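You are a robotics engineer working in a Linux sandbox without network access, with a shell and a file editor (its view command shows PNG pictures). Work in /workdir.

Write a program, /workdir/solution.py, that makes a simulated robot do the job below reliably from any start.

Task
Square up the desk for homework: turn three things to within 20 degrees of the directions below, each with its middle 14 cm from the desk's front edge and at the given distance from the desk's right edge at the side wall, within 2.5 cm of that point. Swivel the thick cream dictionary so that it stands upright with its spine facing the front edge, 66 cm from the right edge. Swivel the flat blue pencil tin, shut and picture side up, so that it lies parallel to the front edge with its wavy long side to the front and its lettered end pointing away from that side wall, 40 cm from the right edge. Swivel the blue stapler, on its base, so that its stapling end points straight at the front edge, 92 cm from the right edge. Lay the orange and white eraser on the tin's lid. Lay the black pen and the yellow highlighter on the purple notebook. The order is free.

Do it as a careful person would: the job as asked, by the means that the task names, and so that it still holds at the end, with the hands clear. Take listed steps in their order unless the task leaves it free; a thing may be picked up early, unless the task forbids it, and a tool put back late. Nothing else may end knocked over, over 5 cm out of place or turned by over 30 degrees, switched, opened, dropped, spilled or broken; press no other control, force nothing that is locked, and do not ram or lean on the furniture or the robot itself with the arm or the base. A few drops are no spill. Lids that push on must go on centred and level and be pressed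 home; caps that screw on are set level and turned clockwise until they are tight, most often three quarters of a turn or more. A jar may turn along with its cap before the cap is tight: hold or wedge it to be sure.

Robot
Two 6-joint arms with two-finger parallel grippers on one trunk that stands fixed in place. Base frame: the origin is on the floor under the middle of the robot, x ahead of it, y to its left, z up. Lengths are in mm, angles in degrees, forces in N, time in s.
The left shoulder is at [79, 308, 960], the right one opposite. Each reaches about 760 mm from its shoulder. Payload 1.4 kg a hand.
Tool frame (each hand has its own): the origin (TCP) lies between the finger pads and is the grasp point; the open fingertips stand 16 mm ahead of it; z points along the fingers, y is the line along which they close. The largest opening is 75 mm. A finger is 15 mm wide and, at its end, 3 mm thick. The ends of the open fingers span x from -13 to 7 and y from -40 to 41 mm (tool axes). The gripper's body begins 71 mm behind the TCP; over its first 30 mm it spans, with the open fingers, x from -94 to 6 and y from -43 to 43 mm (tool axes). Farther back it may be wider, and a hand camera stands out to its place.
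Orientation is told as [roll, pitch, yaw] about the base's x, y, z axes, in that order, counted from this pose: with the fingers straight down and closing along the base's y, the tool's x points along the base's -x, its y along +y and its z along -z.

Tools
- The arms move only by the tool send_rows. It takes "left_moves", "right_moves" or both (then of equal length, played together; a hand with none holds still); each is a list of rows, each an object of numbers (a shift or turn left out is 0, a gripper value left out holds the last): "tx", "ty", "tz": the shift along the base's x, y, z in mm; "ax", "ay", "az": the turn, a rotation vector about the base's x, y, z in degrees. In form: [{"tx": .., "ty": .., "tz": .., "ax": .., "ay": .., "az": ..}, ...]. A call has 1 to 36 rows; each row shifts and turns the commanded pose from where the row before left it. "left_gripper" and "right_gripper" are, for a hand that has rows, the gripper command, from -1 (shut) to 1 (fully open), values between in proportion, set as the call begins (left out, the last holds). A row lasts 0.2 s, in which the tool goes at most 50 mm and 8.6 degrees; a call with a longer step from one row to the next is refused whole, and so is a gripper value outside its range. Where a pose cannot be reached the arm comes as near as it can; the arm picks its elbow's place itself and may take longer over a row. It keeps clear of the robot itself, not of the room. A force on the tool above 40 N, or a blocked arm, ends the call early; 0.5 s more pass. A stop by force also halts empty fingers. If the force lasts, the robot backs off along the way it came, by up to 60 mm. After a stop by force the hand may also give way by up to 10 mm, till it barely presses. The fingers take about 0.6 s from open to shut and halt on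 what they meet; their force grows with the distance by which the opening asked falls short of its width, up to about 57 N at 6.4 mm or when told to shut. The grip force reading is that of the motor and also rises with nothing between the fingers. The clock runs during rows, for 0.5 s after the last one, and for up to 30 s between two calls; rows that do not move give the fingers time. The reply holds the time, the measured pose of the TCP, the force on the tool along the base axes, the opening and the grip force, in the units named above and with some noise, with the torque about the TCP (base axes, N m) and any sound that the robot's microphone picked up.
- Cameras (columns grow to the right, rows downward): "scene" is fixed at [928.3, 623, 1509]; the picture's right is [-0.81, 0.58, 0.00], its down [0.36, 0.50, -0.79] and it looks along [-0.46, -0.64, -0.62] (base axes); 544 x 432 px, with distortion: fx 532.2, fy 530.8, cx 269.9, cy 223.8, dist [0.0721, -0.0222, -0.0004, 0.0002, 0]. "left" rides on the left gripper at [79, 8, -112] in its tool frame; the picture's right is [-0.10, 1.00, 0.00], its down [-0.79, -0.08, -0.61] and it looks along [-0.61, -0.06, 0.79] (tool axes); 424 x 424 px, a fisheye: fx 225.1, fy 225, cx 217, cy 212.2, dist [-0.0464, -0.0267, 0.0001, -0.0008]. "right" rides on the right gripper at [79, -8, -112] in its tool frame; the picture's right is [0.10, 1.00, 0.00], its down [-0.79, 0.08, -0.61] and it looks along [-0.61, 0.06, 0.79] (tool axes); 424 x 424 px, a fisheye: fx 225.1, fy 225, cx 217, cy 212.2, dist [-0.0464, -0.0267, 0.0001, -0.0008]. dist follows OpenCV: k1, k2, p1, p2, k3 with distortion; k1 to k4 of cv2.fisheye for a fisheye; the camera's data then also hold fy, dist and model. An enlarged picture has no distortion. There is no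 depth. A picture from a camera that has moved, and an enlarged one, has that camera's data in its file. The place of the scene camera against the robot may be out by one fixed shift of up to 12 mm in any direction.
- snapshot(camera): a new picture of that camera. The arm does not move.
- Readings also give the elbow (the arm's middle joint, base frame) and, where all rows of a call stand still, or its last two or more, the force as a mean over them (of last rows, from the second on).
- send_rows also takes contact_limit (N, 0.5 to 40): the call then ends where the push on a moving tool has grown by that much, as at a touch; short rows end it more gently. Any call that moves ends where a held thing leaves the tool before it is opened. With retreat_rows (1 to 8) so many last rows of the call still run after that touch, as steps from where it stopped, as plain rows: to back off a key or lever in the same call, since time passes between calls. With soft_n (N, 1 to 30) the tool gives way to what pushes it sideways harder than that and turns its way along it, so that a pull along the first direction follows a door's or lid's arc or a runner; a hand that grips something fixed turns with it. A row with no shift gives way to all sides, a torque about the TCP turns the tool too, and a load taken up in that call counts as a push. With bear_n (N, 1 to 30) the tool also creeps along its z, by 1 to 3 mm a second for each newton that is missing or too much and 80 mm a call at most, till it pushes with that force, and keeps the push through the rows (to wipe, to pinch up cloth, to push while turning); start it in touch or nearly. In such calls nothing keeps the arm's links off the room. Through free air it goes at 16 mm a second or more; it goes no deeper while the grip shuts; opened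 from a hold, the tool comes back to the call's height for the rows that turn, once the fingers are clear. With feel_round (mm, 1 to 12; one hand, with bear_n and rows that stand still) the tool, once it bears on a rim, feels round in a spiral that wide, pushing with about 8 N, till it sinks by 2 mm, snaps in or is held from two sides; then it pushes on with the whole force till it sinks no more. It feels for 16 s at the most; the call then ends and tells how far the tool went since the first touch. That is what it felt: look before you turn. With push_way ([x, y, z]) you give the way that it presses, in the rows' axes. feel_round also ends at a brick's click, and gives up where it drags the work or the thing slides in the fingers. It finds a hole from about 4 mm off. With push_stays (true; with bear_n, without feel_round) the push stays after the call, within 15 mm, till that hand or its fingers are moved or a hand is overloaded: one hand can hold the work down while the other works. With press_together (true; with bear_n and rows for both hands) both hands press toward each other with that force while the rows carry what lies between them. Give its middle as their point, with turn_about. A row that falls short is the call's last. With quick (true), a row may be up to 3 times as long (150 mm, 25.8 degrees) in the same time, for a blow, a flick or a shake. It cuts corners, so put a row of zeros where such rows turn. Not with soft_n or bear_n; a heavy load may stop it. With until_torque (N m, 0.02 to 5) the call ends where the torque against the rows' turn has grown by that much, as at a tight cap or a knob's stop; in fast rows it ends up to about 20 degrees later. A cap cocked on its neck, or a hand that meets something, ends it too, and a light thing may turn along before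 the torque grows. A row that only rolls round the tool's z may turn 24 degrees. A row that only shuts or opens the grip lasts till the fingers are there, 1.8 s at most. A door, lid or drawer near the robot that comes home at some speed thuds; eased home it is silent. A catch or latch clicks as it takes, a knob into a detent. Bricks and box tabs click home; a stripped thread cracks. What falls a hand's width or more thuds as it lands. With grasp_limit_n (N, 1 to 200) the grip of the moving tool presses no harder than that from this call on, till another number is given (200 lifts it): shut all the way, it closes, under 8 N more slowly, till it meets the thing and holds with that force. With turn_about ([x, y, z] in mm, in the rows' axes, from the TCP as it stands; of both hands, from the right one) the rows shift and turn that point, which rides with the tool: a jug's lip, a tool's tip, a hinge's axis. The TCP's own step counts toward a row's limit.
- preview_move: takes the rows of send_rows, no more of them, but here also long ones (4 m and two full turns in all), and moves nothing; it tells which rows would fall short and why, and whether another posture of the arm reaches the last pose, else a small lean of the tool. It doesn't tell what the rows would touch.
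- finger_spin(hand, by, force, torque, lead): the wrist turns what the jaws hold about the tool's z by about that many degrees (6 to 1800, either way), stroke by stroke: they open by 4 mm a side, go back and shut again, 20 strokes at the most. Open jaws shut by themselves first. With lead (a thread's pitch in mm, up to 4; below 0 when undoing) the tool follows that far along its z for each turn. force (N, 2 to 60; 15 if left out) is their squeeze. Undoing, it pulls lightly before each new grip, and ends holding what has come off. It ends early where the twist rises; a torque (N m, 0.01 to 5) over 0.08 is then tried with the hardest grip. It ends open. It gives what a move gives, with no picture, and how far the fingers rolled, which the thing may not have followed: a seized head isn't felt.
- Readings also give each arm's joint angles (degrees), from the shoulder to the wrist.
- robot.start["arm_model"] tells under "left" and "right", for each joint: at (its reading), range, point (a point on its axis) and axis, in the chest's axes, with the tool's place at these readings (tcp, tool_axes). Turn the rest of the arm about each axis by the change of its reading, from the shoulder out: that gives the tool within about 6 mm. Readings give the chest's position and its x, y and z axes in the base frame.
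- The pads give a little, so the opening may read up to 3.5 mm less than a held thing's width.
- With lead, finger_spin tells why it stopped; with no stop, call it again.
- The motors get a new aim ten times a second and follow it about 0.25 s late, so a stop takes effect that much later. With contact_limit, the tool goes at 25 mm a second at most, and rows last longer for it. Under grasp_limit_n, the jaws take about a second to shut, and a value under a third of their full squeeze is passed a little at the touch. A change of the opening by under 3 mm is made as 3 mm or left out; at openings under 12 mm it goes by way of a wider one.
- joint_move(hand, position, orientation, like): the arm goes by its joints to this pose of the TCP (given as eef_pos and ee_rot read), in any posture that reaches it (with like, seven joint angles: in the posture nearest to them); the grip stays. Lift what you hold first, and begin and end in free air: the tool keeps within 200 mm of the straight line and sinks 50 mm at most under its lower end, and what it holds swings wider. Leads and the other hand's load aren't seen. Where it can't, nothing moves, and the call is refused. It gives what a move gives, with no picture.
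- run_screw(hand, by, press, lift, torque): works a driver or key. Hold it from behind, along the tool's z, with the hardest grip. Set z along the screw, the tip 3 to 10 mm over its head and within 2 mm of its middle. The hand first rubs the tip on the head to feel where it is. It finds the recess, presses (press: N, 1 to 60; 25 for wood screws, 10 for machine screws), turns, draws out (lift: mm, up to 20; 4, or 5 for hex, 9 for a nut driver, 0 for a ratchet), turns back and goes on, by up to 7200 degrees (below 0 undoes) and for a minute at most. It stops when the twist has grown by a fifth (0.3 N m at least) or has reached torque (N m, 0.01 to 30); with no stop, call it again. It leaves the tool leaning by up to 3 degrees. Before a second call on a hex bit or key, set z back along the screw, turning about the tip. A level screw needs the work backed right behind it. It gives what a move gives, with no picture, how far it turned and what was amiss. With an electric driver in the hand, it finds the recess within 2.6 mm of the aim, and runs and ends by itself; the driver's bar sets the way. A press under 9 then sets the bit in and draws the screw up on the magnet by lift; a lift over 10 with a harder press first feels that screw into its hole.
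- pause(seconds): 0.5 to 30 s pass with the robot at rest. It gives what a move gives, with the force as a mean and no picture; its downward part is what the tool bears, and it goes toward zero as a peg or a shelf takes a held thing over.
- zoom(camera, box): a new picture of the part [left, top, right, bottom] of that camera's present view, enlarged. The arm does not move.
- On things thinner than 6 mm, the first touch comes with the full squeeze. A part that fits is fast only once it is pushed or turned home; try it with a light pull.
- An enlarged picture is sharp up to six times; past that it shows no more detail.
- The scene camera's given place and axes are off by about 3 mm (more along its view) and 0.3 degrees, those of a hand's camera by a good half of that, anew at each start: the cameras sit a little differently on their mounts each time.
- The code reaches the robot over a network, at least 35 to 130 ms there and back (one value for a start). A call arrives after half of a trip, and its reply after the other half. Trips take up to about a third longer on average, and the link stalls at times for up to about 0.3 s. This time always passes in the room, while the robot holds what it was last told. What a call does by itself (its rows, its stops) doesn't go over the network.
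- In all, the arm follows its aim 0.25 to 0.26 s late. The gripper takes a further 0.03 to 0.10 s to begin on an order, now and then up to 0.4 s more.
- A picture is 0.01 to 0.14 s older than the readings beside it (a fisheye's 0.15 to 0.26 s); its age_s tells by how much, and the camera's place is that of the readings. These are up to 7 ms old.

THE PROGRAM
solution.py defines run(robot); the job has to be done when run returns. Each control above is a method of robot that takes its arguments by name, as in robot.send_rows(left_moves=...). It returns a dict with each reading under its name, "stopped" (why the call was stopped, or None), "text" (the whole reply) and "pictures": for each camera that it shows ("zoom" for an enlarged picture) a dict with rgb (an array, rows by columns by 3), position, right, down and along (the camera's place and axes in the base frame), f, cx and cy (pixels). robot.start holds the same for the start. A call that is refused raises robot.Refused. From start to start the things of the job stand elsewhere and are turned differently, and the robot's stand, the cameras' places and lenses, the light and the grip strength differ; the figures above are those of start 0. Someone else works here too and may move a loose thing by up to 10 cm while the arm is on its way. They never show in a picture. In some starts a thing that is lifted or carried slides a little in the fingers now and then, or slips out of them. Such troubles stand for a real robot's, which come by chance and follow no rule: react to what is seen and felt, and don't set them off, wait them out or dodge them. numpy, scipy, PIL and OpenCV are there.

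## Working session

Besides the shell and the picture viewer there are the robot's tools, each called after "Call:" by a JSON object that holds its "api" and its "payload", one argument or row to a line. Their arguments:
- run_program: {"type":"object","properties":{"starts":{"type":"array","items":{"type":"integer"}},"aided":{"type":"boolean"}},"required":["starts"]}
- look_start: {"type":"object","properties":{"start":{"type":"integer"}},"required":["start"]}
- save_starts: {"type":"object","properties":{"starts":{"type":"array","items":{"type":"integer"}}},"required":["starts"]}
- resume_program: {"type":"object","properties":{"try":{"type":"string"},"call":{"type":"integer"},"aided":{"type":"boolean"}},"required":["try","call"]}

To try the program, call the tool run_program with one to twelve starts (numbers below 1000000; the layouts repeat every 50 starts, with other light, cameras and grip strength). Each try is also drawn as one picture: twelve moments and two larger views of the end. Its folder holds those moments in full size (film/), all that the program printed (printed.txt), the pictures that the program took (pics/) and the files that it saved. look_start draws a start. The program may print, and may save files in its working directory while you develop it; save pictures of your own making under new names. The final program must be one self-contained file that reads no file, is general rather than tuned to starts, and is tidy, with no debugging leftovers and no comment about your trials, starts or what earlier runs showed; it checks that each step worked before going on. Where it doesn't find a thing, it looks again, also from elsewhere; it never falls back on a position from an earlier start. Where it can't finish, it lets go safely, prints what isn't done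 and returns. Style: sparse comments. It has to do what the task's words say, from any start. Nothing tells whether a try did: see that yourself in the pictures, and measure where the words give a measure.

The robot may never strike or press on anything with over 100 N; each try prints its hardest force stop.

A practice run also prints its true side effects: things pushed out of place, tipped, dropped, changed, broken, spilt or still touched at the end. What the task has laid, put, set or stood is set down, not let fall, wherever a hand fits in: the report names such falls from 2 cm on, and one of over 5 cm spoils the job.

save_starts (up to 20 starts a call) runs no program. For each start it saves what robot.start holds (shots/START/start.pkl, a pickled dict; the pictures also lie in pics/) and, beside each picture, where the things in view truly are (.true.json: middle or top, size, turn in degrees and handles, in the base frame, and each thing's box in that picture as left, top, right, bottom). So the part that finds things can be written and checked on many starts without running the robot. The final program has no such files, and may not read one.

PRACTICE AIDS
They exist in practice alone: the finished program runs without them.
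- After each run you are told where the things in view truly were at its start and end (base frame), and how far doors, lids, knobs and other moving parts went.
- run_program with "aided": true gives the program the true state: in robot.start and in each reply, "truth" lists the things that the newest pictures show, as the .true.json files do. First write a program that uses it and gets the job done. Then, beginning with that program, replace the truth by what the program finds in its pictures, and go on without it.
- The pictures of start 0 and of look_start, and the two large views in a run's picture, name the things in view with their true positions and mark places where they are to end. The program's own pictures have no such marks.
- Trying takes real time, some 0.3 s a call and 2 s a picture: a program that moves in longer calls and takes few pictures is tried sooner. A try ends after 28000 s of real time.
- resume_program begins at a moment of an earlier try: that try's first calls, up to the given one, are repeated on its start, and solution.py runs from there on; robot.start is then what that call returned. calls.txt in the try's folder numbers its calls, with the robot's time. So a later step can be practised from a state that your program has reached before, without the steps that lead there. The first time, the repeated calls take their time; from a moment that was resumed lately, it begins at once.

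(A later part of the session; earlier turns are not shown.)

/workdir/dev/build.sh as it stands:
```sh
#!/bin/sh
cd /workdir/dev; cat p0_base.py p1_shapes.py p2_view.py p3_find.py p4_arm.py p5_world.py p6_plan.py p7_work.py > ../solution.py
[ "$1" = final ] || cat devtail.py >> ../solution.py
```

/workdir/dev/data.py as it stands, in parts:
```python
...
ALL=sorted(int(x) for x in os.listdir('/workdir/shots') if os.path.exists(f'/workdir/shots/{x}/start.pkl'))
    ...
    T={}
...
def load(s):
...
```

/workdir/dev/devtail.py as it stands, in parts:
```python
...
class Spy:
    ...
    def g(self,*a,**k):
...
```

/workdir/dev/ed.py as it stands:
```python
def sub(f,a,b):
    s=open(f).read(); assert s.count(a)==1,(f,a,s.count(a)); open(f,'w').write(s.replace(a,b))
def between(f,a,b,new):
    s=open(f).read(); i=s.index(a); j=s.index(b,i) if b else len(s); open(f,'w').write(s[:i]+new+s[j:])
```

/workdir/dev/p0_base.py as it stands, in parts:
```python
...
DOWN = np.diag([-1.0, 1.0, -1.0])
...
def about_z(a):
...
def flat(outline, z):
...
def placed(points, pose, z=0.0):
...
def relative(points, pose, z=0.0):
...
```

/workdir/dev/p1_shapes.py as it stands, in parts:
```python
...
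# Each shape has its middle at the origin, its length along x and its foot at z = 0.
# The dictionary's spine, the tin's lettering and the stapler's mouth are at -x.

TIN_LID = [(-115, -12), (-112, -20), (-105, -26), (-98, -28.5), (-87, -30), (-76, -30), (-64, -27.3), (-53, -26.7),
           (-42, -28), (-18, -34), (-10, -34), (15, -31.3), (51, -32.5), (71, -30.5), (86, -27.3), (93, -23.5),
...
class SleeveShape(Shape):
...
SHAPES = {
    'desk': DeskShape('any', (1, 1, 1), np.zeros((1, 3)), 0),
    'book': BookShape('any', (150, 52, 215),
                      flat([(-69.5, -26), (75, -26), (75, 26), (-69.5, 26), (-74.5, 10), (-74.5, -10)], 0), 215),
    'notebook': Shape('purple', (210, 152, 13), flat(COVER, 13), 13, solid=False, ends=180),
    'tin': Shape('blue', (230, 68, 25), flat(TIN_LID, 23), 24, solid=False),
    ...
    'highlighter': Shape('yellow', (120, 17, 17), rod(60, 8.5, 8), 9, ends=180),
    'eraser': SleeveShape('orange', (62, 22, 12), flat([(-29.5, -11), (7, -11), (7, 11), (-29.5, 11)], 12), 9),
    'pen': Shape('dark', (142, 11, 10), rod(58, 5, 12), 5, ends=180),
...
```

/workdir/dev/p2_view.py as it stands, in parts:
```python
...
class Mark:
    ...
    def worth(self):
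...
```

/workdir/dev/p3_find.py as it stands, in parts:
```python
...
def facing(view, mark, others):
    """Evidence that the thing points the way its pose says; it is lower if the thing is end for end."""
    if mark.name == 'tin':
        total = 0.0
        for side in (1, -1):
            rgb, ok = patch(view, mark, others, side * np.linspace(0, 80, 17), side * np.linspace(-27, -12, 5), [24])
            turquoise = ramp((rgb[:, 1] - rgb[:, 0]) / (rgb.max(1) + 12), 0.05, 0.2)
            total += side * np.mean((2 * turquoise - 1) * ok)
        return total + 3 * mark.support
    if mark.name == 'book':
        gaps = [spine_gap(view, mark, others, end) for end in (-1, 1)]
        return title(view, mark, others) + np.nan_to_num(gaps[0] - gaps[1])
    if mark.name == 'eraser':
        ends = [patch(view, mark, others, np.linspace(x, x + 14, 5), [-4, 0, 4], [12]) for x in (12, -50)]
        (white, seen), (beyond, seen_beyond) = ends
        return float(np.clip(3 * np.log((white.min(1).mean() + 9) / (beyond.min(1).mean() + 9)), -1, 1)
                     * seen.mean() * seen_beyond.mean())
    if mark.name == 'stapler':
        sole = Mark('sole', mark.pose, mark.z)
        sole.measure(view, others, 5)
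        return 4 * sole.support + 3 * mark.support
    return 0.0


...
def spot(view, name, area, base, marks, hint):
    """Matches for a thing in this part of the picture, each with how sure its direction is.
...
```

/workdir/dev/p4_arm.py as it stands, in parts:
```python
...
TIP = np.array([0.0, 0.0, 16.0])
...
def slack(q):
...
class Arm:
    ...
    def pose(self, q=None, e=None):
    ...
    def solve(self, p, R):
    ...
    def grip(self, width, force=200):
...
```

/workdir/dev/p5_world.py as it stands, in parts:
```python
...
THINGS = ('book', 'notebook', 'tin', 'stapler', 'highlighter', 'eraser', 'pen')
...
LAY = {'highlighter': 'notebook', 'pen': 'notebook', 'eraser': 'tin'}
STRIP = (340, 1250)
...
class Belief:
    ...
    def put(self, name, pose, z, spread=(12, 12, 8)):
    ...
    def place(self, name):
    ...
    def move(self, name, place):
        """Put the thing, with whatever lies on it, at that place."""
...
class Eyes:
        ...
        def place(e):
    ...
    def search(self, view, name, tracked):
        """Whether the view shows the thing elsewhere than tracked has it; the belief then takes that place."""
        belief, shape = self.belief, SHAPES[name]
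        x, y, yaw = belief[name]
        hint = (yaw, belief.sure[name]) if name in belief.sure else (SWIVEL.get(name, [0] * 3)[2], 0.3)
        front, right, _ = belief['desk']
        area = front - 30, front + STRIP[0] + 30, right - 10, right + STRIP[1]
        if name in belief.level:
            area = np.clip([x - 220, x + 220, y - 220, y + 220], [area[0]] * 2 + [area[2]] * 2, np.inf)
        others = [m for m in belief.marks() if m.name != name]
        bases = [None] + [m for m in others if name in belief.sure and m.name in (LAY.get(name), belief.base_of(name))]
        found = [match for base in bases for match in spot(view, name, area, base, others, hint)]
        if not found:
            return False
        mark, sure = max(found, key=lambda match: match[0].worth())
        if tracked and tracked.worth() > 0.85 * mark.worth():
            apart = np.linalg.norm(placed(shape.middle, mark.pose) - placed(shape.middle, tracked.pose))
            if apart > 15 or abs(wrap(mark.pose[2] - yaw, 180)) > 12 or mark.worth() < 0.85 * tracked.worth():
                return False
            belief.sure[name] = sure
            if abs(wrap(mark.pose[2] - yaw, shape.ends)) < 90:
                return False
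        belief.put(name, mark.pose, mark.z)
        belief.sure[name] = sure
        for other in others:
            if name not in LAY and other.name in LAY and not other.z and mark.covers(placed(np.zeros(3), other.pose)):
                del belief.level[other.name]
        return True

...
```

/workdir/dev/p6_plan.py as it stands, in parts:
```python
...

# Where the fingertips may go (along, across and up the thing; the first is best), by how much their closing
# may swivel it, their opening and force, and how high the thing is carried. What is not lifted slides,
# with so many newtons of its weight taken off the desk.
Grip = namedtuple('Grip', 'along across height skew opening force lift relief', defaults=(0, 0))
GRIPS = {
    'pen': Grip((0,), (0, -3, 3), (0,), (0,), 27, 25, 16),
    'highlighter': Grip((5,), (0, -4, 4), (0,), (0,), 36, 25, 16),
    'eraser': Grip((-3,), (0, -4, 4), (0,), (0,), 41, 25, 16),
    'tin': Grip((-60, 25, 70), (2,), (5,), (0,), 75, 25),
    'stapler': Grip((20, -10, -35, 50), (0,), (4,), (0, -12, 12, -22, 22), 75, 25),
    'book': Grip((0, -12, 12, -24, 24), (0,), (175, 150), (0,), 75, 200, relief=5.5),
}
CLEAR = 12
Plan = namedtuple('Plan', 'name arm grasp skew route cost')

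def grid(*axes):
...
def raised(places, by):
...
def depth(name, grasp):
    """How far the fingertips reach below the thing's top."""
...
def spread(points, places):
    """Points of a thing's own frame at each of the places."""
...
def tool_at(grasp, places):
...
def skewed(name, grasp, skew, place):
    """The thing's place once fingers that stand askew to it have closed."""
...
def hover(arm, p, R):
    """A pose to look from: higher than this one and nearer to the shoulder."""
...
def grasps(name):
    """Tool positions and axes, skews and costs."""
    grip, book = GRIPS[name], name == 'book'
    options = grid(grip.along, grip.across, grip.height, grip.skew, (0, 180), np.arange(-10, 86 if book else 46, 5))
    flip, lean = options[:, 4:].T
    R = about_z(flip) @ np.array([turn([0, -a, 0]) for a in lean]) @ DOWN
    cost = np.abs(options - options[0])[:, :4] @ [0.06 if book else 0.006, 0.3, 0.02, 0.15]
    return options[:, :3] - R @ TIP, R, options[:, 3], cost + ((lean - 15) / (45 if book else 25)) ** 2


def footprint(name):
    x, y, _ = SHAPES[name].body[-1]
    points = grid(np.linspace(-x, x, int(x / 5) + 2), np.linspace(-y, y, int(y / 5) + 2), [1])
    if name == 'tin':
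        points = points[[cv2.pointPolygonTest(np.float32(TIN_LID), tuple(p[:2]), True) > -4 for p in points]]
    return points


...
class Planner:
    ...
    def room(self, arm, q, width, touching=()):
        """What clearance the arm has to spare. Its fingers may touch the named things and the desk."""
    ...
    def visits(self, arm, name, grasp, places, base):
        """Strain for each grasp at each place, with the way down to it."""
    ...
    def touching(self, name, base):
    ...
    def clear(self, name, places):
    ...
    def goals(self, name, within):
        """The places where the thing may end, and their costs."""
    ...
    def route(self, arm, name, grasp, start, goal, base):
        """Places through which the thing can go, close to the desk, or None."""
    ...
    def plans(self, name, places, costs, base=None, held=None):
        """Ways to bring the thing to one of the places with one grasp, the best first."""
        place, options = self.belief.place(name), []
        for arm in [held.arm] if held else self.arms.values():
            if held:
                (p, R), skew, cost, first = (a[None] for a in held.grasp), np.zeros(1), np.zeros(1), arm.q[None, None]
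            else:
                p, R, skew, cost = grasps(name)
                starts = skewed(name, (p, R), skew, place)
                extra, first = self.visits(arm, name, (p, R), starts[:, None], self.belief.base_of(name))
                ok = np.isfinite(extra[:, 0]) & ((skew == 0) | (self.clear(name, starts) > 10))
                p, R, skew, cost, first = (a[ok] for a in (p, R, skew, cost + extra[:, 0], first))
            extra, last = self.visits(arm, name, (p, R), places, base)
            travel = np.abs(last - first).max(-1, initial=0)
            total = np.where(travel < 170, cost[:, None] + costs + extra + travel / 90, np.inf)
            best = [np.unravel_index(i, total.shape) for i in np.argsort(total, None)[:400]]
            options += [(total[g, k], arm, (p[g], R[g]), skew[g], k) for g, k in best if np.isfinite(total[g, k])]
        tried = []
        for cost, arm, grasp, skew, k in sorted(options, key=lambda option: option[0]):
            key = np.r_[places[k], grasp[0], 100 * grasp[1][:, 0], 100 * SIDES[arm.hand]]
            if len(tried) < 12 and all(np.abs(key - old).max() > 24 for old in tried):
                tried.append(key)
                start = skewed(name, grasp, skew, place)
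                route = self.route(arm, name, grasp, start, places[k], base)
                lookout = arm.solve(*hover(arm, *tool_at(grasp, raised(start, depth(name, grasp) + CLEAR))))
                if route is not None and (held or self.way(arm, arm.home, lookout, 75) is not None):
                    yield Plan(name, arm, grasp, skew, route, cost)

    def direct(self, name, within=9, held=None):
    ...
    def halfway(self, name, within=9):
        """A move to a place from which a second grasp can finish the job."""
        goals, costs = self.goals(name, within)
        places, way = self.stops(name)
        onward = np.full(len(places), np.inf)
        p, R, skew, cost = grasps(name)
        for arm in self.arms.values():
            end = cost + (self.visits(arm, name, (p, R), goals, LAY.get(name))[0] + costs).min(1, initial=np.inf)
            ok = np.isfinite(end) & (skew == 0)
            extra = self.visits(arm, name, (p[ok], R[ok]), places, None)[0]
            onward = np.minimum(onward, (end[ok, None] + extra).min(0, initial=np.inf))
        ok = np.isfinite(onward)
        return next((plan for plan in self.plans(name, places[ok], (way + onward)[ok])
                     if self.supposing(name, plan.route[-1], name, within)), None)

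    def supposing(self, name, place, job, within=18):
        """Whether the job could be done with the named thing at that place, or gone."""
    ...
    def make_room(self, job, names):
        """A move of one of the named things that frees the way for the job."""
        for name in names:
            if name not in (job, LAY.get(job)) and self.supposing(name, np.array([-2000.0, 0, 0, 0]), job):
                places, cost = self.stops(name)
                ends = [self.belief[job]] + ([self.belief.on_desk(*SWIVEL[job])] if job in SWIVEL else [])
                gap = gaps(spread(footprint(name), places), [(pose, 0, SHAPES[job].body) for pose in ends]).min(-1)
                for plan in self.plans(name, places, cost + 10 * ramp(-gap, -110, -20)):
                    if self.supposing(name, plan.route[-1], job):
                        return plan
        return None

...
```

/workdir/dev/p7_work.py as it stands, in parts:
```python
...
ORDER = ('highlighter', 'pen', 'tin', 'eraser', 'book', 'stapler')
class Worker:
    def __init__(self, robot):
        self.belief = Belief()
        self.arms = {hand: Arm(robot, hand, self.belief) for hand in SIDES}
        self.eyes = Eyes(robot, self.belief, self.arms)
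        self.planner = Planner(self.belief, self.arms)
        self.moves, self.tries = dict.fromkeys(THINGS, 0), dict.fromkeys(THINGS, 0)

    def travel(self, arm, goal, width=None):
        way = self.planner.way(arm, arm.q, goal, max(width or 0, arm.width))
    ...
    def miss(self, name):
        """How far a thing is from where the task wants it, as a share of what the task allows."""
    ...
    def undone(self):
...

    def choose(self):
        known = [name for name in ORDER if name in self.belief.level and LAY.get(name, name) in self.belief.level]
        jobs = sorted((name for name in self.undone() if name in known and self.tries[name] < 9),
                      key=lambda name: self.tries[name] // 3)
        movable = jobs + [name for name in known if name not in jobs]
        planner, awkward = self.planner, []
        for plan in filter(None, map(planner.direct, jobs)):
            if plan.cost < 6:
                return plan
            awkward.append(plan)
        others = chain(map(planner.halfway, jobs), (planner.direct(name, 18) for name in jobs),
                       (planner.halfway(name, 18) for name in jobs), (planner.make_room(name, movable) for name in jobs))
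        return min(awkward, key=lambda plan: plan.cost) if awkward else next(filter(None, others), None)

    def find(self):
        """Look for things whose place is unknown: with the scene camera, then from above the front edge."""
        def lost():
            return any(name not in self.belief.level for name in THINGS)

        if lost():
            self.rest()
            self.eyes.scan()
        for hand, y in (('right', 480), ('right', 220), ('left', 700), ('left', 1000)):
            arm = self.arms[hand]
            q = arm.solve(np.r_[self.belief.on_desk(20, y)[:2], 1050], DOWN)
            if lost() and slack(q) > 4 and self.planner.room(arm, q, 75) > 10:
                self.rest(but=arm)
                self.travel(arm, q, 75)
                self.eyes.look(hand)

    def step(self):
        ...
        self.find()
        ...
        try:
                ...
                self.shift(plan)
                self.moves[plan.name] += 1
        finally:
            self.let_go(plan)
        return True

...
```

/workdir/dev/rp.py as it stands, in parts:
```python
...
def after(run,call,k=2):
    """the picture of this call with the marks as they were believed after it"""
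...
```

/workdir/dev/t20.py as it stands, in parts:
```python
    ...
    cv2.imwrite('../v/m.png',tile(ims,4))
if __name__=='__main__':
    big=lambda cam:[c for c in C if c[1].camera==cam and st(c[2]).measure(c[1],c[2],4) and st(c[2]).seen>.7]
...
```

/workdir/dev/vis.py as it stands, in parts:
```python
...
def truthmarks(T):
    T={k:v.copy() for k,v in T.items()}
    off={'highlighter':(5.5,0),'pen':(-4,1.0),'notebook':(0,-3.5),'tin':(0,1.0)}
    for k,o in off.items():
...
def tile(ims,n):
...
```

View /workdir/v/m.png

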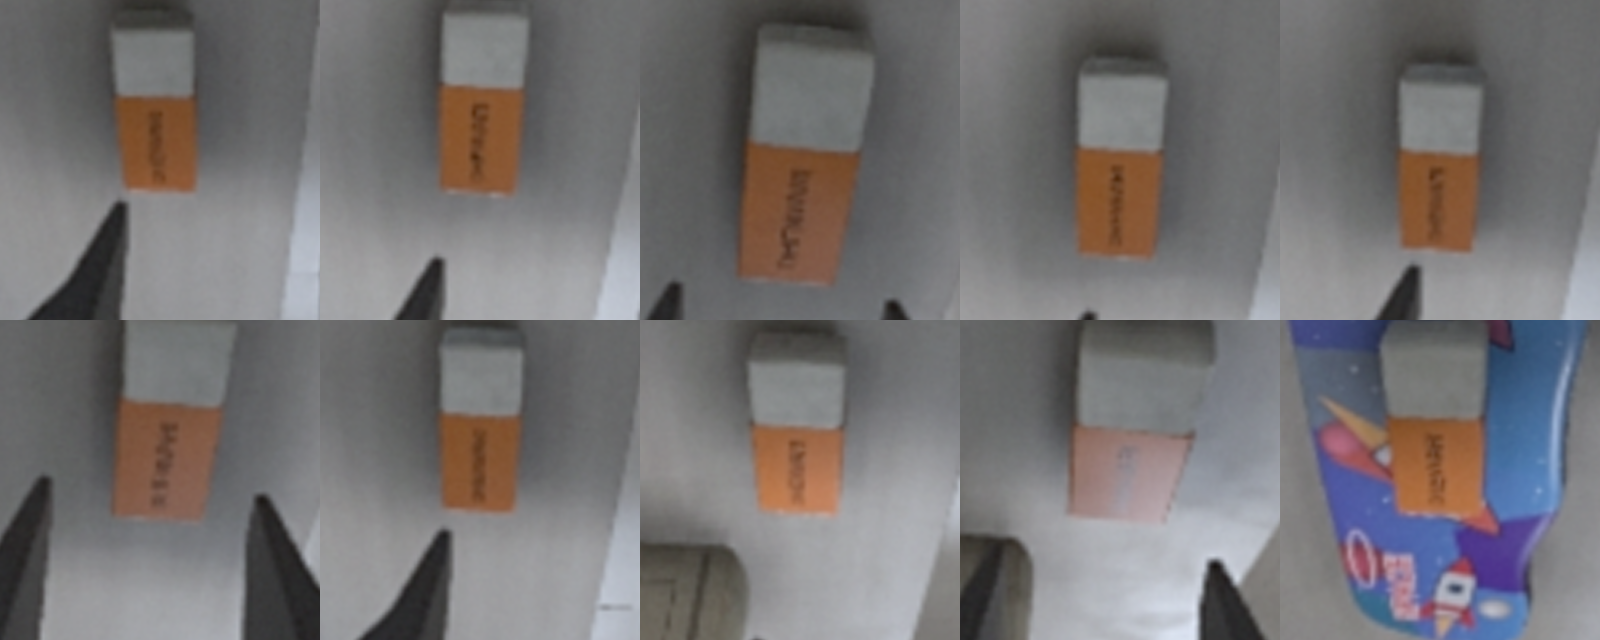

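```bash
cd /workdir/dev; python3 - <<'E'
from rp import *
cv2.imwrite('../v/m.png',tile([after('../runs/011_start57',37),after('../runs/010_start7',41)],2))
E
cd ..; grep -h "look.*pen\*" runs/0{09,10,11}_*/trace.txt | grep -c . ; for d in runs/0{09,10,11}_*; do grep "look [rl].*pen\*" $d/trace.txt | tail -1 | sed 's/  */ /g; s/.*pen\*/pen/' | tr '\n' ' '; echo $d; done
```

```text
101
pen:0.80/46 [ 531.8 -510.7 158.6 13. ] dz 91.1 runs/009_start1
pen:0.72/52 era:0.11/8 [ 600.6 -402.3 -134.6 13. ] dz 94.6 runs/009_start2
pen:0.82/48 [ 598.9 -450.5 -13.1 13. ] dz 94.9 runs/009_start3
pen:0.84/48 [ 617.5 -390.5 129.1 13. ] dz 90.9 runs/009_start4
pen:0.89/55 [ 600.5 -373.2 55.3 13. ] dz 94.8 runs/010_start10
pen:0.83/54 [ 558.6 -456.1 95.8 13. ] dz 95.6 runs/010_start11
pen:0.86/43 [ 613. -434.2 -178.1 13. ] dz 92.1 runs/010_start12
pen:0.85/45 [ 648.9 -495.9 -21.1 13. ] dz 94.4 runs/010_start5
pen:0.90/52 [ 574.6 -358.4 162.1 13. ] dz 93.3 runs/010_start6
pen:0.92/43 [ 725. -329.2 81.9 0. ] dz 94.1 runs/010_start7
pen:0.86/45 [ 613.2 -461.2 160. 13. ] dz 89.8 runs/010_start8
pen:0.82/38 [ 772.8 -456.5 82. 0. ] dz 92.2 runs/010_start9
pen:0.87/52 [ 586.5 -354.5 102.3 13. ] dz 90.7 runs/011_start13
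pen:0.84/44 [ 585.7 -470.9 -156.6 13. ] dz 92.1 runs/011_start14
pen:0.87/50 [ 608.3 -475.7 166.1 13. ] dz 93.0 runs/011_start15
pen:0.78/52 [ 607.4 -400.5 104. 13. ] dz 88.7 runs/011_start16
pen:0.83/47 [ 533.7 -431.8 179.6 13. ] dz 92.7 runs/011_start17
pen:0.88/48 [ 557.6 -444.9 -178.7 13. ] dz 93.8 runs/011_start19
pen:0.90/44 [ 711.2 -373.1 80.9 0. ] dz 95.6 runs/011_start57
pen:0.82/54 [ 542.3 -458.4 94.4 13. ] dz 93.6 runs/011_start61
```

View /workdir/v/m.png

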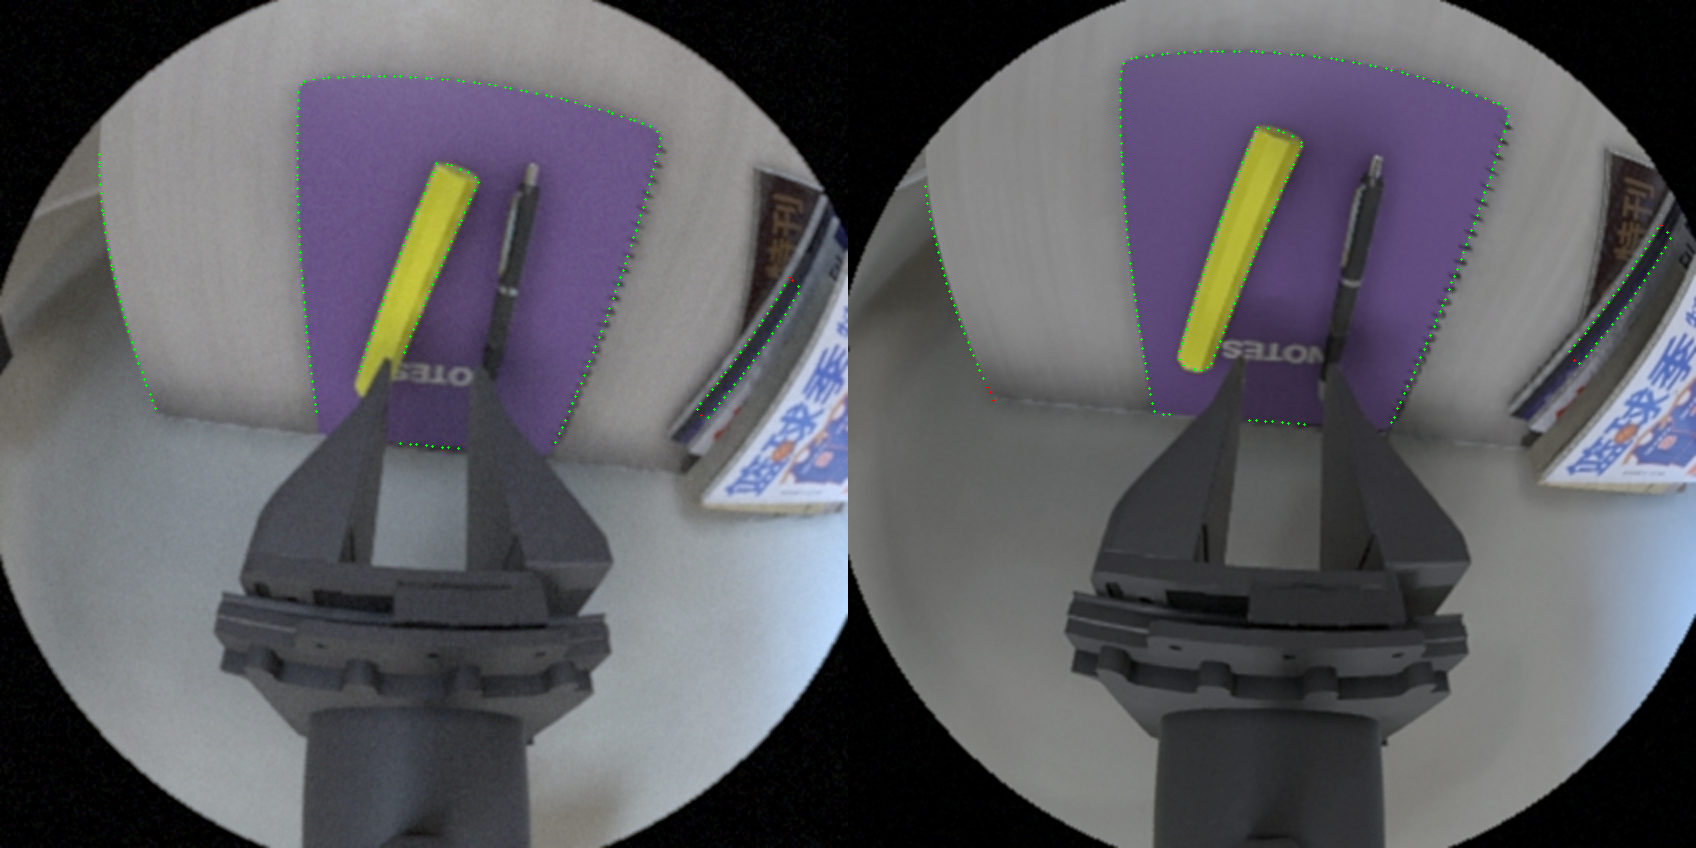

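```bash
cd /workdir/dev; python3 - <<'E'
from ed import *
sub('p1_shapes.py',"SleeveShape('orange', (62, 22, 12), flat([(-29.5, -11), (7, -11), (7, 11), (-29.5, 11)], 12), 9),",
 "SleeveShape('orange', (84, 22, 12), flat([(-18, -11), (18, -11), (18, 11), (-18, 11)], 12), 9, ends=180),")
sub('p1_shapes.py',"# The dictionary's spine, the tin's lettering and the stapler's mouth are at -x.\n","# The dictionary's spine, the tin's lettering and the stapler's mouth are at -x.\n# The eraser is centred on its orange sleeve, with room for the bare end on either side.\n")
between('p3_find.py',"    if mark.name == 'eraser':","    if mark.name == 'stapler':","")
sub('p6_plan.py',"'eraser': Grip((-3,), (0, -4, 4), (0,), (0,), 41, 25, 16)","'eraser': Grip((0,), (0, -4, 4), (0,), (0,), 41, 25, 15)")
sub('p6_plan.py',"27, 25, 16)","27, 25, 15)")
sub('p6_plan.py',"36, 25, 16)","36, 25, 15)")
sub('p5_world.py',"""        area = front - 30, front + STRIP[0] + 30, right - 10, right + STRIP[1]
        if name in belief.level:
            area = np.clip([x - 220, x + 220, y - 220, y + 220], [area[0]] * 2 + [area[2]] * 2, np.inf)
""","""        area = np.array([[front - 30, front + STRIP[0] + (10 if name in LAY else 60)], [right - 10, right + STRIP[1]]])
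        if name in belief.level:
            area = np.clip([[x - 220, x + 220], [y - 220, y + 220]], area[:, :1], area[:, 1:])
""")
sub('p5_world.py',"spot(view, name, area, base, others, hint)","spot(view, name, area.ravel(), base, others, hint)")
sub('p5_world.py',"        if tracked and tracked.worth() > 0.85 * mark.worth():\n","        if tracked and (tracked.worth() > 0.85 * mark.worth() or tracked.z and tracked.support > 0.65):\n")
E
grep -n "middle" p*.py | cut -c1-150; cat t14.py
```

```text
p1_shapes.py:4:# Each shape has its middle at the origin, its length along x and its foot at z = 0.
p1_shapes.py:14:# Sections of the stapler's arched blue shell: x, half width, height of the middle, half thickness.
p1_shapes.py:29:        self.middle = (skin.min(0) + skin.max(0)) / 2 * [1, 1, 0]
p3_find.py:42:    outline = shape.skin[:, :2] - shape.middle[:2]
p3_find.py:128:            mark = Mark(name, [*pose[:2], yaw] - about_z(yaw) @ shape.middle, height_of(base))
p5_world.py:75:        middle = placed(np.zeros(3), self[name] if pose is None else pose)
p5_world.py:76:        return next((m.name for m in self.marks() if name in LAY and m.name in LAY.values() and m.covers(middle)), None)
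p5_world.py:185:            apart = np.linalg.norm(placed(shape.middle, mark.pose) - placed(shape.middle, tracked.pose))
p5_world.py:218:        middle = np.clip((uv.min(0) + uv.max(0)) / 2, half, whole.size - half)
p5_world.py:219:        frame = np.r_[np.ceil(middle - half), np.floor(middle + half)]
from vis import *
import sys,time
class R0:
    def __init__(s,st): s.start=st
for s in [int(a) for a in sys.argv[1:]] or [a for a in ALL if a<50]:
    st,T=load(s); w=Worker(R0(st)); b=w.belief; t0=time.time()
    for m in truthmarks(T): b.put(m.name,m.pose,0); b.sure[m.name]=3
    out=[]
    for k in range(12):
        plan=w.choose()
        if plan is None: break
        a=plan.arm; g=GRIPS[plan.name]; up=depth(plan.name,plan.grasp)+CLEAR
        for o in w.arms.values():
            if o is not a: o.q=o.home
        way=w.planner.way(a,a.q,a.solve(*hover(a,*tool_at(plan.grasp,raised(plan.route[0],up)))),g.opening)
        lean=np.degrees(np.arccos(-plan.grasp[1][2,2])); bend=np.linalg.norm((plan.route[13]-(plan.route[0]+plan.route[-1])/2)[:3])
        b.move(plan.name,plan.route[-1]); w.moves[plan.name]+=1; a.q=a.solve(*tool_at(plan.grasp,raised(plan.route[-1],up)))
        out.append(f"{plan.name[:4]}:{a.hand[0]}{lean:.0f}{'s%d'%plan.skew if plan.skew else ''}({plan.cost:.0f})"+(f" bend{bend:.0f}" if bend>1 else '')+(f" miss{w.miss(plan.name):.1f}" if w.miss(plan.name)>(.7 if plan.name in LAY else .1) else '')+(' NOWAY' if way is None else '+'*(len(way)-2)))
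    print(s,', '.join(out),w.undone() or '',round(time.time()-t0))
```

```bash
cd /workdir/dev; export OMP_NUM_THREADS=1 OPENBLAS_NUM_THREADS=1; python3 - <<'E'
from ed import *
sub('p1_shapes.py',"        self.middle = (skin.min(0) + skin.max(0)) / 2 * [1, 1, 0]\n","")
sub('p3_find.py',"shape.skin[:, :2] - shape.middle[:2]","shape.skin[:, :2]")
sub('p3_find.py',"[*pose[:2], yaw] - about_z(yaw) @ shape.middle,","[*pose[:2], yaw],")
sub('p5_world.py',"np.linalg.norm(placed(shape.middle, mark.pose) - placed(shape.middle, tracked.pose))","np.linalg.norm(mark.pose[:2] - tracked.pose[:2])")
sub('vis.py',"'tin':(0,1.0)}","'tin':(0,1.0),'eraser':(-11,0)}")
E
cat > t24.py <<'E'
from vis import *
import sys,time
class R0:
    def __init__(s,st): s.start=st
L=[a for a in ALL if a<50]
def trial(k,verbose=False):
    rng=np.random.default_rng(k); s=L[k%len(L)]
    st,T=load(s); w=Worker(R0(st)); b=w.belief; t0=time.time()
    for m in truthmarks(T): b.put(m.name,m.pose,0); b.sure[m.name]=3
    out=[]; victim=THINGS[k%7]; moved=None
    for _ in range(16):
        plan=w.choose()
        if plan is None: break
        if moved is None and victim in (plan.name,LAY.get(plan.name) if victim=='notebook' else 0):
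            for _ in range(200):
                a=rng.uniform(0,6.3); d=rng.uniform(60,100); p=b.place(victim)+[d*np.cos(a),d*np.sin(a),rng.uniform(-15,15),0]
                c=relative(spread(SHAPES[victim].body*[.73 if victim=='eraser' else 1,1,1],p),b['desk'])
                if c[:,0].min()>0 and w.planner.clear(victim,p)>8: b.move(victim,p); break
            moved=relative(placed(np.zeros(3),b[victim]),b['desk'])[:2].round(); out.append('*'); continue
        a=plan.arm; g=GRIPS[plan.name]; up=depth(plan.name,plan.grasp)+CLEAR
        way=[]
        for o in w.arms.values():
            if o is not a: way.append(w.planner.way(o,o.q,o.home,75)); o.q=o.home
        way.append(w.planner.way(a,a.q,a.solve(*hover(a,*tool_at(plan.grasp,raised(plan.route[0],up)))),g.opening))
        lean=np.degrees(np.arccos(-plan.grasp[1][2,2]))
        b.move(plan.name,plan.route[-1]); w.moves[plan.name]+=1; w.tries[plan.name]+=1; a.q=a.solve(*hover(a,*tool_at(plan.grasp,raised(plan.route[-1],up))))
        out.append(f"{plan.name[:3]}:{a.hand[0]}{lean:.0f}({plan.cost:.0f})"+(' NOWAY' if any(x is None for x in way) else ''))
    bad=[n for n in ORDER if w.miss(n)>1]
    print(k,s,victim,moved,' '.join(out),'FAIL %s'%bad if bad else '',round(time.time()-t0),flush=True)
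    return w
if __name__=='__main__':
    for k in (range(*map(int,sys.argv[2:])) if sys.argv[1]=='r' else map(int,sys.argv[1:])): trial(k)
E
(timeout 560 python3 t24.py r 0 266 2 > /tmp/a.txt & timeout 560 python3 t24.py r 1 266 2 > /tmp/b.txt; wait); cat /tmp/a.txt /tmp/b.txt | wc -l; cat /tmp/a.txt /tmp/b.txt | grep -E "FAIL|NOWAY"
```

```text
266
78 2 notebook [179. 212.] * hig:r15(0) pen:r25(4) era:r15(1) boo:l45(1) sta:l25(1) FAIL ['tin'] 3
80 4 stapler [245. 931.] hig:r25(1) pen:r30(3) era:r30(3) boo:r65(4) * tin:l35(3) tin:r30(1) FAIL ['stapler'] 6
156 4 tin [215. 483.] hig:r25(1) pen:r30(3) era:r30(3) boo:r65(4) sta:l45(9) * boo:l40(2) boo:l40(0) boo:l40(2) boo:l40(0) boo:l40(2) boo:l40(0) boo:l40(2) boo:l40(0) boo:l40(2) tin:l45(10) FAIL ['book'] 15
232 4 notebook [200. 211.] * hig:r20(1) pen:r30(1) era:r30(3) boo:r65(4) sta:l45(9) FAIL ['tin'] 2
234 6 stapler [272. 919.] hig:r15(1) pen:r25(3) tin:r15(3) era:r15(5) boo:r55(4) * FAIL ['stapler'] 5
236 8 eraser [132. 548.] hig:r25(1) sta:l30(2) pen:r35(7) tin:r15(4) tin:r30(2) boo:r50(7) boo:l40(1) * FAIL ['eraser'] 3
5 5 eraser [ 65. 514.] hig:r30(2) tin:r25(5) * boo:r55(3) sta:l20(1) pen:r35(10) FAIL ['eraser'] 3
13 13 pen [102.  81.] hig:r0(1) * tin:l35(1) era:r15(1) boo:l35(1) sta:l15(1) FAIL ['pen'] 3
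15 15 notebook [189. 229.] * hig:r20(1) pen:r25(1) sta:l20(1) boo:r50(7) era:r45(6) FAIL ['tin'] 3
35 16 book [199. 715.] hig:r0(1) pen:r35(3) tin:r15(3) era:r15(1) sta:l25(1) * FAIL ['book'] 6
43 5 notebook [181. 202.] * hig:r20(2) pen:r20(4) era:r25(1) boo:r55(3) sta:l20(1) FAIL ['tin'] 2
65 8 tin [237. 443.] hig:r25(1) sta:l30(2) pen:r35(7) * boo:r50(7) boo:l40(1) era:r45(5) boo:l40(1) boo:l40(0) boo:l40(1) boo:l40(0) boo:l40(1) boo:l40(0) boo:l40(1) tin:l45(11) FAIL ['book'] 13
85 9 notebook [201. 205.] * hig:r15(1) pen:r35(3) boo:r60(4) era:r40(2) sta:l10(1) FAIL ['tin'] 3
99 4 notebook [200. 214.] * hig:r20(1) pen:r30(1) era:r30(3) boo:r65(4) sta:l45(9) FAIL ['tin'] 2
149 16 tin [221. 454.] hig:r0(1) pen:r35(3) * era:r35(3) sta:l25(1) boo:l80(7) boo:l35(1) tin:l40(3) boo:l35(0) NOWAY  5
155 3 notebook [211. 200.] * hig:r25(2) pen:r25(5) era:r30(1) boo:r65(4) sta:l20(1) FAIL ['tin'] 2
225 16 notebook [148. 168.] * hig:r10(1) tin:r15(3) era:r15(1) sta:l25(1) boo:l80(7) FAIL ['pen'] 3
233 5 tin [234. 425.] hig:r30(2) * era:r35(5) boo:r55(3) sta:l20(1) pen:r35(10) FAIL ['tin'] 2
239 11 notebook [184. 205.] * hig:r15(1) pen:r10(1) era:r0(1) boo:r45(1) sta:l15(1) FAIL ['tin'] 4
```

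```bash
cd /workdir/dev; export OMP_NUM_THREADS=1 OPENBLAS_NUM_THREADS=1; python3 - <<'E'
from ed import *
between('p6_plan.py',"# Where the fingertips may go","CLEAR = 12",'''# Where the fingertips may go (along, across and up the thing; the first is best), by how much their closing
# may swivel it, their opening and force, and how high the thing is carried. What is not lifted slides,
# with so many newtons of its weight taken off the desk.
Grip = namedtuple('Grip', 'along across height skew opening force lift relief', defaults=(0, 0))
SKEWS = (0, -12, 12, -24, 24)
GRIPS = {
    'pen': Grip((0, -25, 25), (0, -3, 3), (0,), SKEWS, 27, 25, 15),
    'highlighter': Grip((0, -20, 20), (0, -4, 4), (0,), SKEWS, 36, 25, 15),
    'eraser': Grip((0,), (0, -4, 4), (0,), SKEWS, 41, 25, 15),
    'tin': Grip((-60, 25, 70), (2,), (5,), (0,), 75, 25),
    'stapler': Grip((20, -10, -35, 50, -55), (0,), (4,), SKEWS, 75, 25),
    'book': Grip((0, -12, 12, -24, 24, -40, 40), (0,), (175, 150), (0,), 75, 200, relief=5.5),
}
''')
between('p6_plan.py',"    grip, book = GRIPS[name], name == 'book'","def footprint",'''    grip, book = GRIPS[name], name == 'book'
    options = grid(grip.along, grip.across, grip.height, grip.skew, (0, 180), np.arange(-10, 86 if book else 61, 5))
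    flip, lean = options[:, 4:].T
    R = about_z(flip) @ Rotation.from_rotvec(np.outer(lean, [0, -1, 0]), degrees=True).as_matrix() @ DOWN
    cost = np.abs(options - options[0])[:, :4] @ [0.08 if book or grip.lift else 0.006, 0.3, 0.02, 0.15]
    return options[:, :3] - R @ TIP, R, options[:, 3], cost + ((lean - 15) / (45 if book else 25)) ** 2


''')
sub('p6_plan.py',"""                ok = np.isfinite(extra[:, 0]) & ((skew == 0) | (self.clear(name, starts) > 10))
                p, R, skew, cost, first = (a[ok] for a in (p, R, skew, cost + extra[:, 0], first))
""","""                cost = np.where((skew == 0) | (self.clear(name, starts) > 10), cost + extra[:, 0], np.inf)
                best = np.argsort(cost)[:min(200, np.isfinite(cost).sum())]
                p, R, skew, cost, first = (a[best] for a in (p, R, skew, cost, first))
""")
sub('p6_plan.py',"""        p, R, skew, cost = grasps(name)
        for arm in self.arms.values():
            end =""","""        p, R, skew, cost = grasps(name)
        p, R, cost = (a[skew == 0] for a in (p, R, cost))
        for arm in self.arms.values():
            end =""")
sub('p6_plan.py',"ok = np.isfinite(end) & (skew == 0)","ok = np.isfinite(end)")
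sub('p6_plan.py',"Plan = namedtuple('Plan', 'name arm grasp skew route cost')","Plan = namedtuple('Plan', 'name arm grasp skew route cost frees', defaults=(None,))")
sub('p6_plan.py',"""                    if self.supposing(name, plan.route[-1], job):
                        return plan
""","""                    if self.supposing(name, plan.route[-1], job):
                        return plan._replace(frees=job)
""")
between('p7_work.py',"    def choose(self):","    def find(self):",'''    def choose(self):
        known = [name for name in ORDER if name in self.belief.level and LAY.get(name, name) in self.belief.level]
        jobs = sorted((name for name in self.undone() if name in known and self.tries[name] < 9),
                      key=lambda name: self.tries[name] // 3)
        movable = jobs + [name for name in known if name not in jobs]
        planner, awkward = self.planner, []
        if self.freed in jobs and (plan := planner.direct(self.freed) or planner.direct(self.freed, 18)):
            return plan
        for plan in filter(None, map(planner.direct, jobs)):
            if plan.cost < 6:
                return plan
            awkward.append(plan)
        others = chain(map(planner.halfway, jobs), (planner.direct(name, 18) for name in jobs),
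                       (planner.halfway(name, 18) for name in jobs), (planner.make_room(name, movable) for name in jobs))
        return min(awkward, key=lambda plan: plan.cost) if awkward else next(filter(None, others), None)

''')
sub('p7_work.py',"dict.fromkeys(THINGS, 0), dict.fromkeys(THINGS, 0)\n","dict.fromkeys(THINGS, 0), dict.fromkeys(THINGS, 0)\n        self.freed = None\n")
sub('p7_work.py',"                self.moves[plan.name] += 1\n","                self.moves[plan.name] += 1\n                self.freed = plan.frees\n")
sub('t24.py',"w.tries[plan.name]+=1;","w.tries[plan.name]+=1; w.freed=plan.frees;")
E
(timeout 560 python3 t24.py 80 156 234 236 5 13 > /tmp/a.txt & timeout 560 python3 t24.py 35 65 149 225 233 > /tmp/b.txt; wait); cat /tmp/a.txt /tmp/b.txt
```

```text
80 4 stapler [245. 931.] hig:r25(1) pen:r25(3) era:r30(3) boo:r65(4) * tin:l35(3) tin:r30(1) FAIL ['stapler'] 6
156 4 tin [215. 483.] hig:r25(1) pen:r25(3) era:r30(3) boo:r65(4) sta:l45(10) * boo:l40(2) tin:l45(10) boo:l40(0)  7
234 6 stapler [272. 919.] hig:r15(1) pen:r25(3) tin:r15(3) era:r15(5) boo:r55(5) * sta:l40(9)  3
236 8 eraser [148. 523.] hig:r30(1) sta:l30(2) pen:r35(7) boo:r55(9) * era:r35(6) tin:r20(4) tin:r5(3)  4
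5 5 eraser [ 65. 514.] hig:r35(2) tin:r25(5) * boo:r55(4) sta:l20(1) pen:r40(7) era:r0(9)  3
13 13 pen [102.  81.] hig:r10(1) tin:l35(1) era:r15(1) boo:l35(1) sta:l15(1) * FAIL ['pen'] 7
35 16 book [199. 715.] hig:r15(1) tin:r15(3) era:r15(1) sta:l25(1) * pen:r40(8) FAIL ['book'] 9
65 8 tin [237. 443.] hig:r30(1) sta:l30(2) pen:r35(7) boo:r55(9) era:r45(2) * boo:l40(1) tin:l45(13) boo:l40(0) NOWAY  6
149 16 tin [221. 454.] hig:r15(1) * era:r35(3) sta:l25(1) boo:l80(7) pen:r40(7) boo:l35(1) tin:l40(3) boo:l35(0) NOWAY  8
225 16 notebook [148. 168.] * hig:r15(0) tin:r15(3) era:r15(1) sta:l25(1) boo:l80(7) FAIL ['pen'] 10
233 5 tin [234. 425.] hig:r35(2) * era:r35(5) boo:r55(4) sta:l20(1) pen:r40(7) FAIL ['tin'] 3
```

```bash
cd /workdir/dev; export OMP_NUM_THREADS=1 OPENBLAS_NUM_THREADS=1; python3 - <<'E'
from ed import *
between('p6_plan.py',"    grip, book = GRIPS[name], name == 'book'","def footprint",'''    grip, book = GRIPS[name], name == 'book'
    options = grid(grip.along, grip.across, grip.height, (0, 180), np.arange(-10, 86 if book else 61, 5), grip.skew)
    flip, lean, skew = options[:, 3:].T
    R = about_z(flip) @ Rotation.from_rotvec(np.outer(lean, [0, -1, 0]), degrees=True).as_matrix() @ DOWN
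    cost = np.abs(options - options[0]) @ [0.07 if book or grip.lift else 0.006, 0.3, 0.02, 0, 0, 0.15]
    return options[:, :3] - R @ TIP, R, skew, cost + ((lean - 15) / (45 if book else 25)) ** 2


''')
sub('p6_plan.py',"""                best = np.argsort(cost)[:min(200, np.isfinite(cost).sum())]
""","""                count = len(GRIPS[name].skew)
                best = np.arange(0, len(cost), count) + cost.reshape(-1, count).argmin(1)
                best = best[np.isfinite(cost[best])]
""")
E
(timeout 560 python3 t24.py 80 156 234 236 5 13 > /tmp/a.txt & timeout 560 python3 t24.py 35 65 149 225 233 > /tmp/b.txt; wait); cat /tmp/a.txt /tmp/b.txt
cat > t25.py <<'E'
from t24 import *
for k,name in ((80,'stapler'),(13,'pen'),(35,'book'),(233,'tin')):
    w=trial(k); b=w.belief; P=w.planner; print({n:b.place(n) for n in b.level})
    p,R,skew,cost=grasps(name); place=b.place(name); places,c=P.goals(name,18); print('goals',len(places))
    for arm in w.arms.values():
        starts=skewed(name,(p,R),skew,place); pp,RR=tool_at((p[:,None],R[:,None]),starts[:,None]); q=arm.solve(pp,RR)[:,0]; s=slack(q); room=P.room(arm,q,GRIPS[name].opening,P.touching(name,None))
        e=P.visits(arm,name,(p,R),starts[:,None],None)[0][:,0]; g=P.visits(arm,name,(p,R),places,LAY.get(name))[0].min(1)
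        i=np.argmax(np.minimum(s-4,room)); print(arm.hand,'reach',(s>4).sum(),'room',((s>4)&(room>0)).sum(),'visit',np.isfinite(e).sum(),'both',np.isfinite(e+g).sum(),'best',s[i].round(),room[i].round(),q[i],np.degrees(np.arccos(-R[i,2,2])).round())
E
python3 t25.py
```

```text
80 4 stapler [245. 931.] hig:r25(1) pen:r25(3) era:r30(3) boo:r65(4) * tin:l35(3) tin:r30(1) FAIL ['stapler'] 6
156 4 tin [215. 483.] hig:r25(1) pen:r25(3) era:r30(3) boo:r65(4) sta:l45(10) * boo:l40(2) tin:l45(10) boo:l40(0)  7
234 6 stapler [272. 919.] hig:r15(1) pen:r20(3) tin:r15(3) era:r15(5) boo:r55(4) * sta:l40(9)  4
236 8 eraser [148. 523.] hig:r30(1) sta:l30(2) pen:r35(7) boo:r55(9) * era:r35(6) tin:r20(4) tin:r5(3)  4
5 5 eraser [ 65. 514.] hig:r35(2) tin:r25(5) * boo:r55(3) sta:l20(1) pen:r40(7) era:r0(9)  3
13 13 pen [102.  81.] hig:r10(1) tin:l35(1) era:r15(1) boo:l35(1) sta:l15(1) * FAIL ['pen'] 7
35 16 book [199. 715.] hig:r15(1) tin:r15(3) era:r15(1) sta:l25(1) * pen:r40(8) FAIL ['book'] 9
65 8 tin [237. 443.] hig:r30(1) sta:l30(2) pen:r35(7) boo:r55(9) era:r45(2) * boo:l40(1) tin:l45(13) boo:l40(0) NOWAY  7
149 16 tin [221. 454.] hig:r15(1) * era:r35(3) sta:l25(1) boo:l80(7) pen:r40(7) boo:l35(1) tin:l40(3) boo:l35(0) NOWAY  9
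225 16 notebook [148. 168.] * hig:r15(0) tin:r15(3) era:r15(1) sta:l25(1) boo:l80(7) FAIL ['pen'] 9
233 5 tin [234. 425.] hig:r35(2) * era:r35(5) boo:r55(3) sta:l20(1) pen:r40(7) FAIL ['tin'] 4
80 4 stapler [245. 931.] hig:r25(1) pen:r25(3) era:r30(3) boo:r65(4) * tin:l35(3) tin:r30(1) FAIL ['stapler'] 6
{'book': array([560., 110.,   0.,   0.]), 'desk': array([ 420., -550.,    0.,    0.]), 'stapler': array([664.6, 381.4, -63.9,   0. ]), 'highlighter': array([ 614.5, -435.6, -200. ,   13. ]), 'notebook': array([ 623. , -412.1,  145. ,    0. ]), 'tin': array([ 560., -150.,  -90.,    0.]), 'eraser': array([ 560., -150., -255.,   25.]), 'pen': array([ 637.3, -391.7,  -35. ,   13. ])}
goals 87
right reach 0 room 0 visit 0 both 0 best -12.0 -15.0 [ 48.5  84.7  13.8  89.4 108.4 113.6] 20.0
left reach 22 room 4 visit 0 both 0 best 14.0 6.0 [-19.2  71.5  39.9  41.4  52.6 -49.8] 45.0
13 13 pen [102.  81.] hig:r10(1) tin:l35(1) era:r15(1) boo:l35(1) sta:l15(1) * FAIL ['pen'] 6
{'book': array([510., 160.,   0.,   0.]), 'desk': array([ 370., -500.,    0.,    0.]), 'stapler': array([510., 420.,   0.,   0.]), 'highlighter': array([ 546.7, -342.5, -108. ,   13. ]), 'notebook': array([ 570.5, -350.2,   87. ,    0. ]), 'tin': array([ 510., -100.,  -90.,    0.]), 'eraser': array([ 510., -100.,  270.,   25.]), 'pen': array([ 472.2, -419.4,   83.3,    0. ])}
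goals 52
right reach 999 room 0 visit 0 both 0 best 48.0 -0.0 [ -7.6  34.  112.2  10.9 129.9  56.7] 45.0
left reach 0 room 0 visit 0 both 0 best -12.0 5.0 [ 56.1  85.   13.8  75.1  82.1 127.8] 10.0
35 16 book [199. 715.] hig:r15(1) tin:r15(3) era:r15(1) sta:l25(1) * pen:r40(8) FAIL ['book'] 9
{'book': array([568.5, 165.4,  58.1,   0. ]), 'desk': array([ 370., -550.,    0.,    0.]), 'stapler': array([510., 370.,   0.,   0.]), 'highlighter': array([ 555.4, -379.5, -105. ,   13. ]), 'notebook': array([ 579.5, -386. ,  270. ,    0. ]), 'tin': array([ 510., -150.,  -90.,    0.]), 'eraser': array([ 510., -150.,  -90.,   25.]), 'pen': array([ 614. , -418.2,  105. ,   13. ])}
goals 87
right reach 84 room 43 visit 0 both 0 best 47.0 42.0 [ 35.5  41.8  94.2 -40.6  67.6  -2.1] 85.0
left reach 33 room 0 visit 0 both 0 best 2.0 -2.0 [ 32.4  62.8  31.8  86.3 155.   91. ] 65.0
233 5 tin [234. 425.] hig:r35(2) * era:r35(5) boo:r55(3) sta:l20(1) pen:r40(7) FAIL ['tin'] 4
{'book': array([560.,  60.,   0.,   0.]), 'desk': array([ 420., -600.,    0.,    0.]), 'stapler': array([560., 320.,   0.,   0.]), 'highlighter': array([ 641.1, -440.7, -172. ,   13. ]), 'notebook': array([ 644.5, -465.5,  -82. ,    0. ]), 'tin': array([ 654.4, -175. ,  -48.7,    0. ]), 'eraser': array([ 654.4, -175. , -183.7,   25. ]), 'pen': array([ 648. , -490.2,    8. ,   13. ])}
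goals 87
right reach 4 room 0 visit 0 both 0 best -2.0 7.0 [ 26.4  78.6  24.2  62.9 133.1  69.4] 45.0
left reach 2 room 0 visit 0 both 0 best -12.0 -11.0 [ 38.3  83.6  13.8  82.6  90.  -10.4] 0.0
```

```bash
cd /workdir/dev; export OMP_NUM_THREADS=1 OPENBLAS_NUM_THREADS=1; cat > t26.py <<'E'
from t24 import *
import vis
f=Planner.way
def way(self,arm,start,goal,width):
    r=f(self,arm,start,goal,width)
    if r is None and start is not arm.home:
        print(arm.hand,start,goal,slack(np.array([start,goal])),self.room(arm,np.array([start,goal]),width),arm.pose(start)[0],self.belief['book'],'home',f(self,arm,start,arm.home,width) is not None,f(self,arm,arm.home,goal,width) is not None)
    return r
Planner.way=way
trial(65); trial(149)
E
python3 t26.py
```

```text
left [ 31.8  57.3  50.5  40.2  56.5 -41.4] [ 21.3  25.7  59.2  58.7 107.7  22.4] [24.5 29.3] [ 5.1 54.1] [523.8 -66.4 873.3] [560. 150.   7.] home False True
65 8 tin [237. 443.] hig:r30(1) sta:l30(2) pen:r35(7) boo:r55(9) era:r45(2) * boo:l40(1) tin:l45(13) boo:l40(0) NOWAY  7
left [ 33.8  54.   53.9  47.1  57.7 -48.8] [ 21.7  17.5  68.5  61.  102.2  18. ] [27.9 27. ] [ 7.9 54.2] [489.  -60.4 874.3] [510. 150.   0.] home False True
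149 16 tin [221. 454.] hig:r15(1) * era:r35(3) sta:l25(1) boo:l80(7) pen:r40(7) boo:l35(1) tin:l40(3) boo:l35(0) NOWAY  9
```

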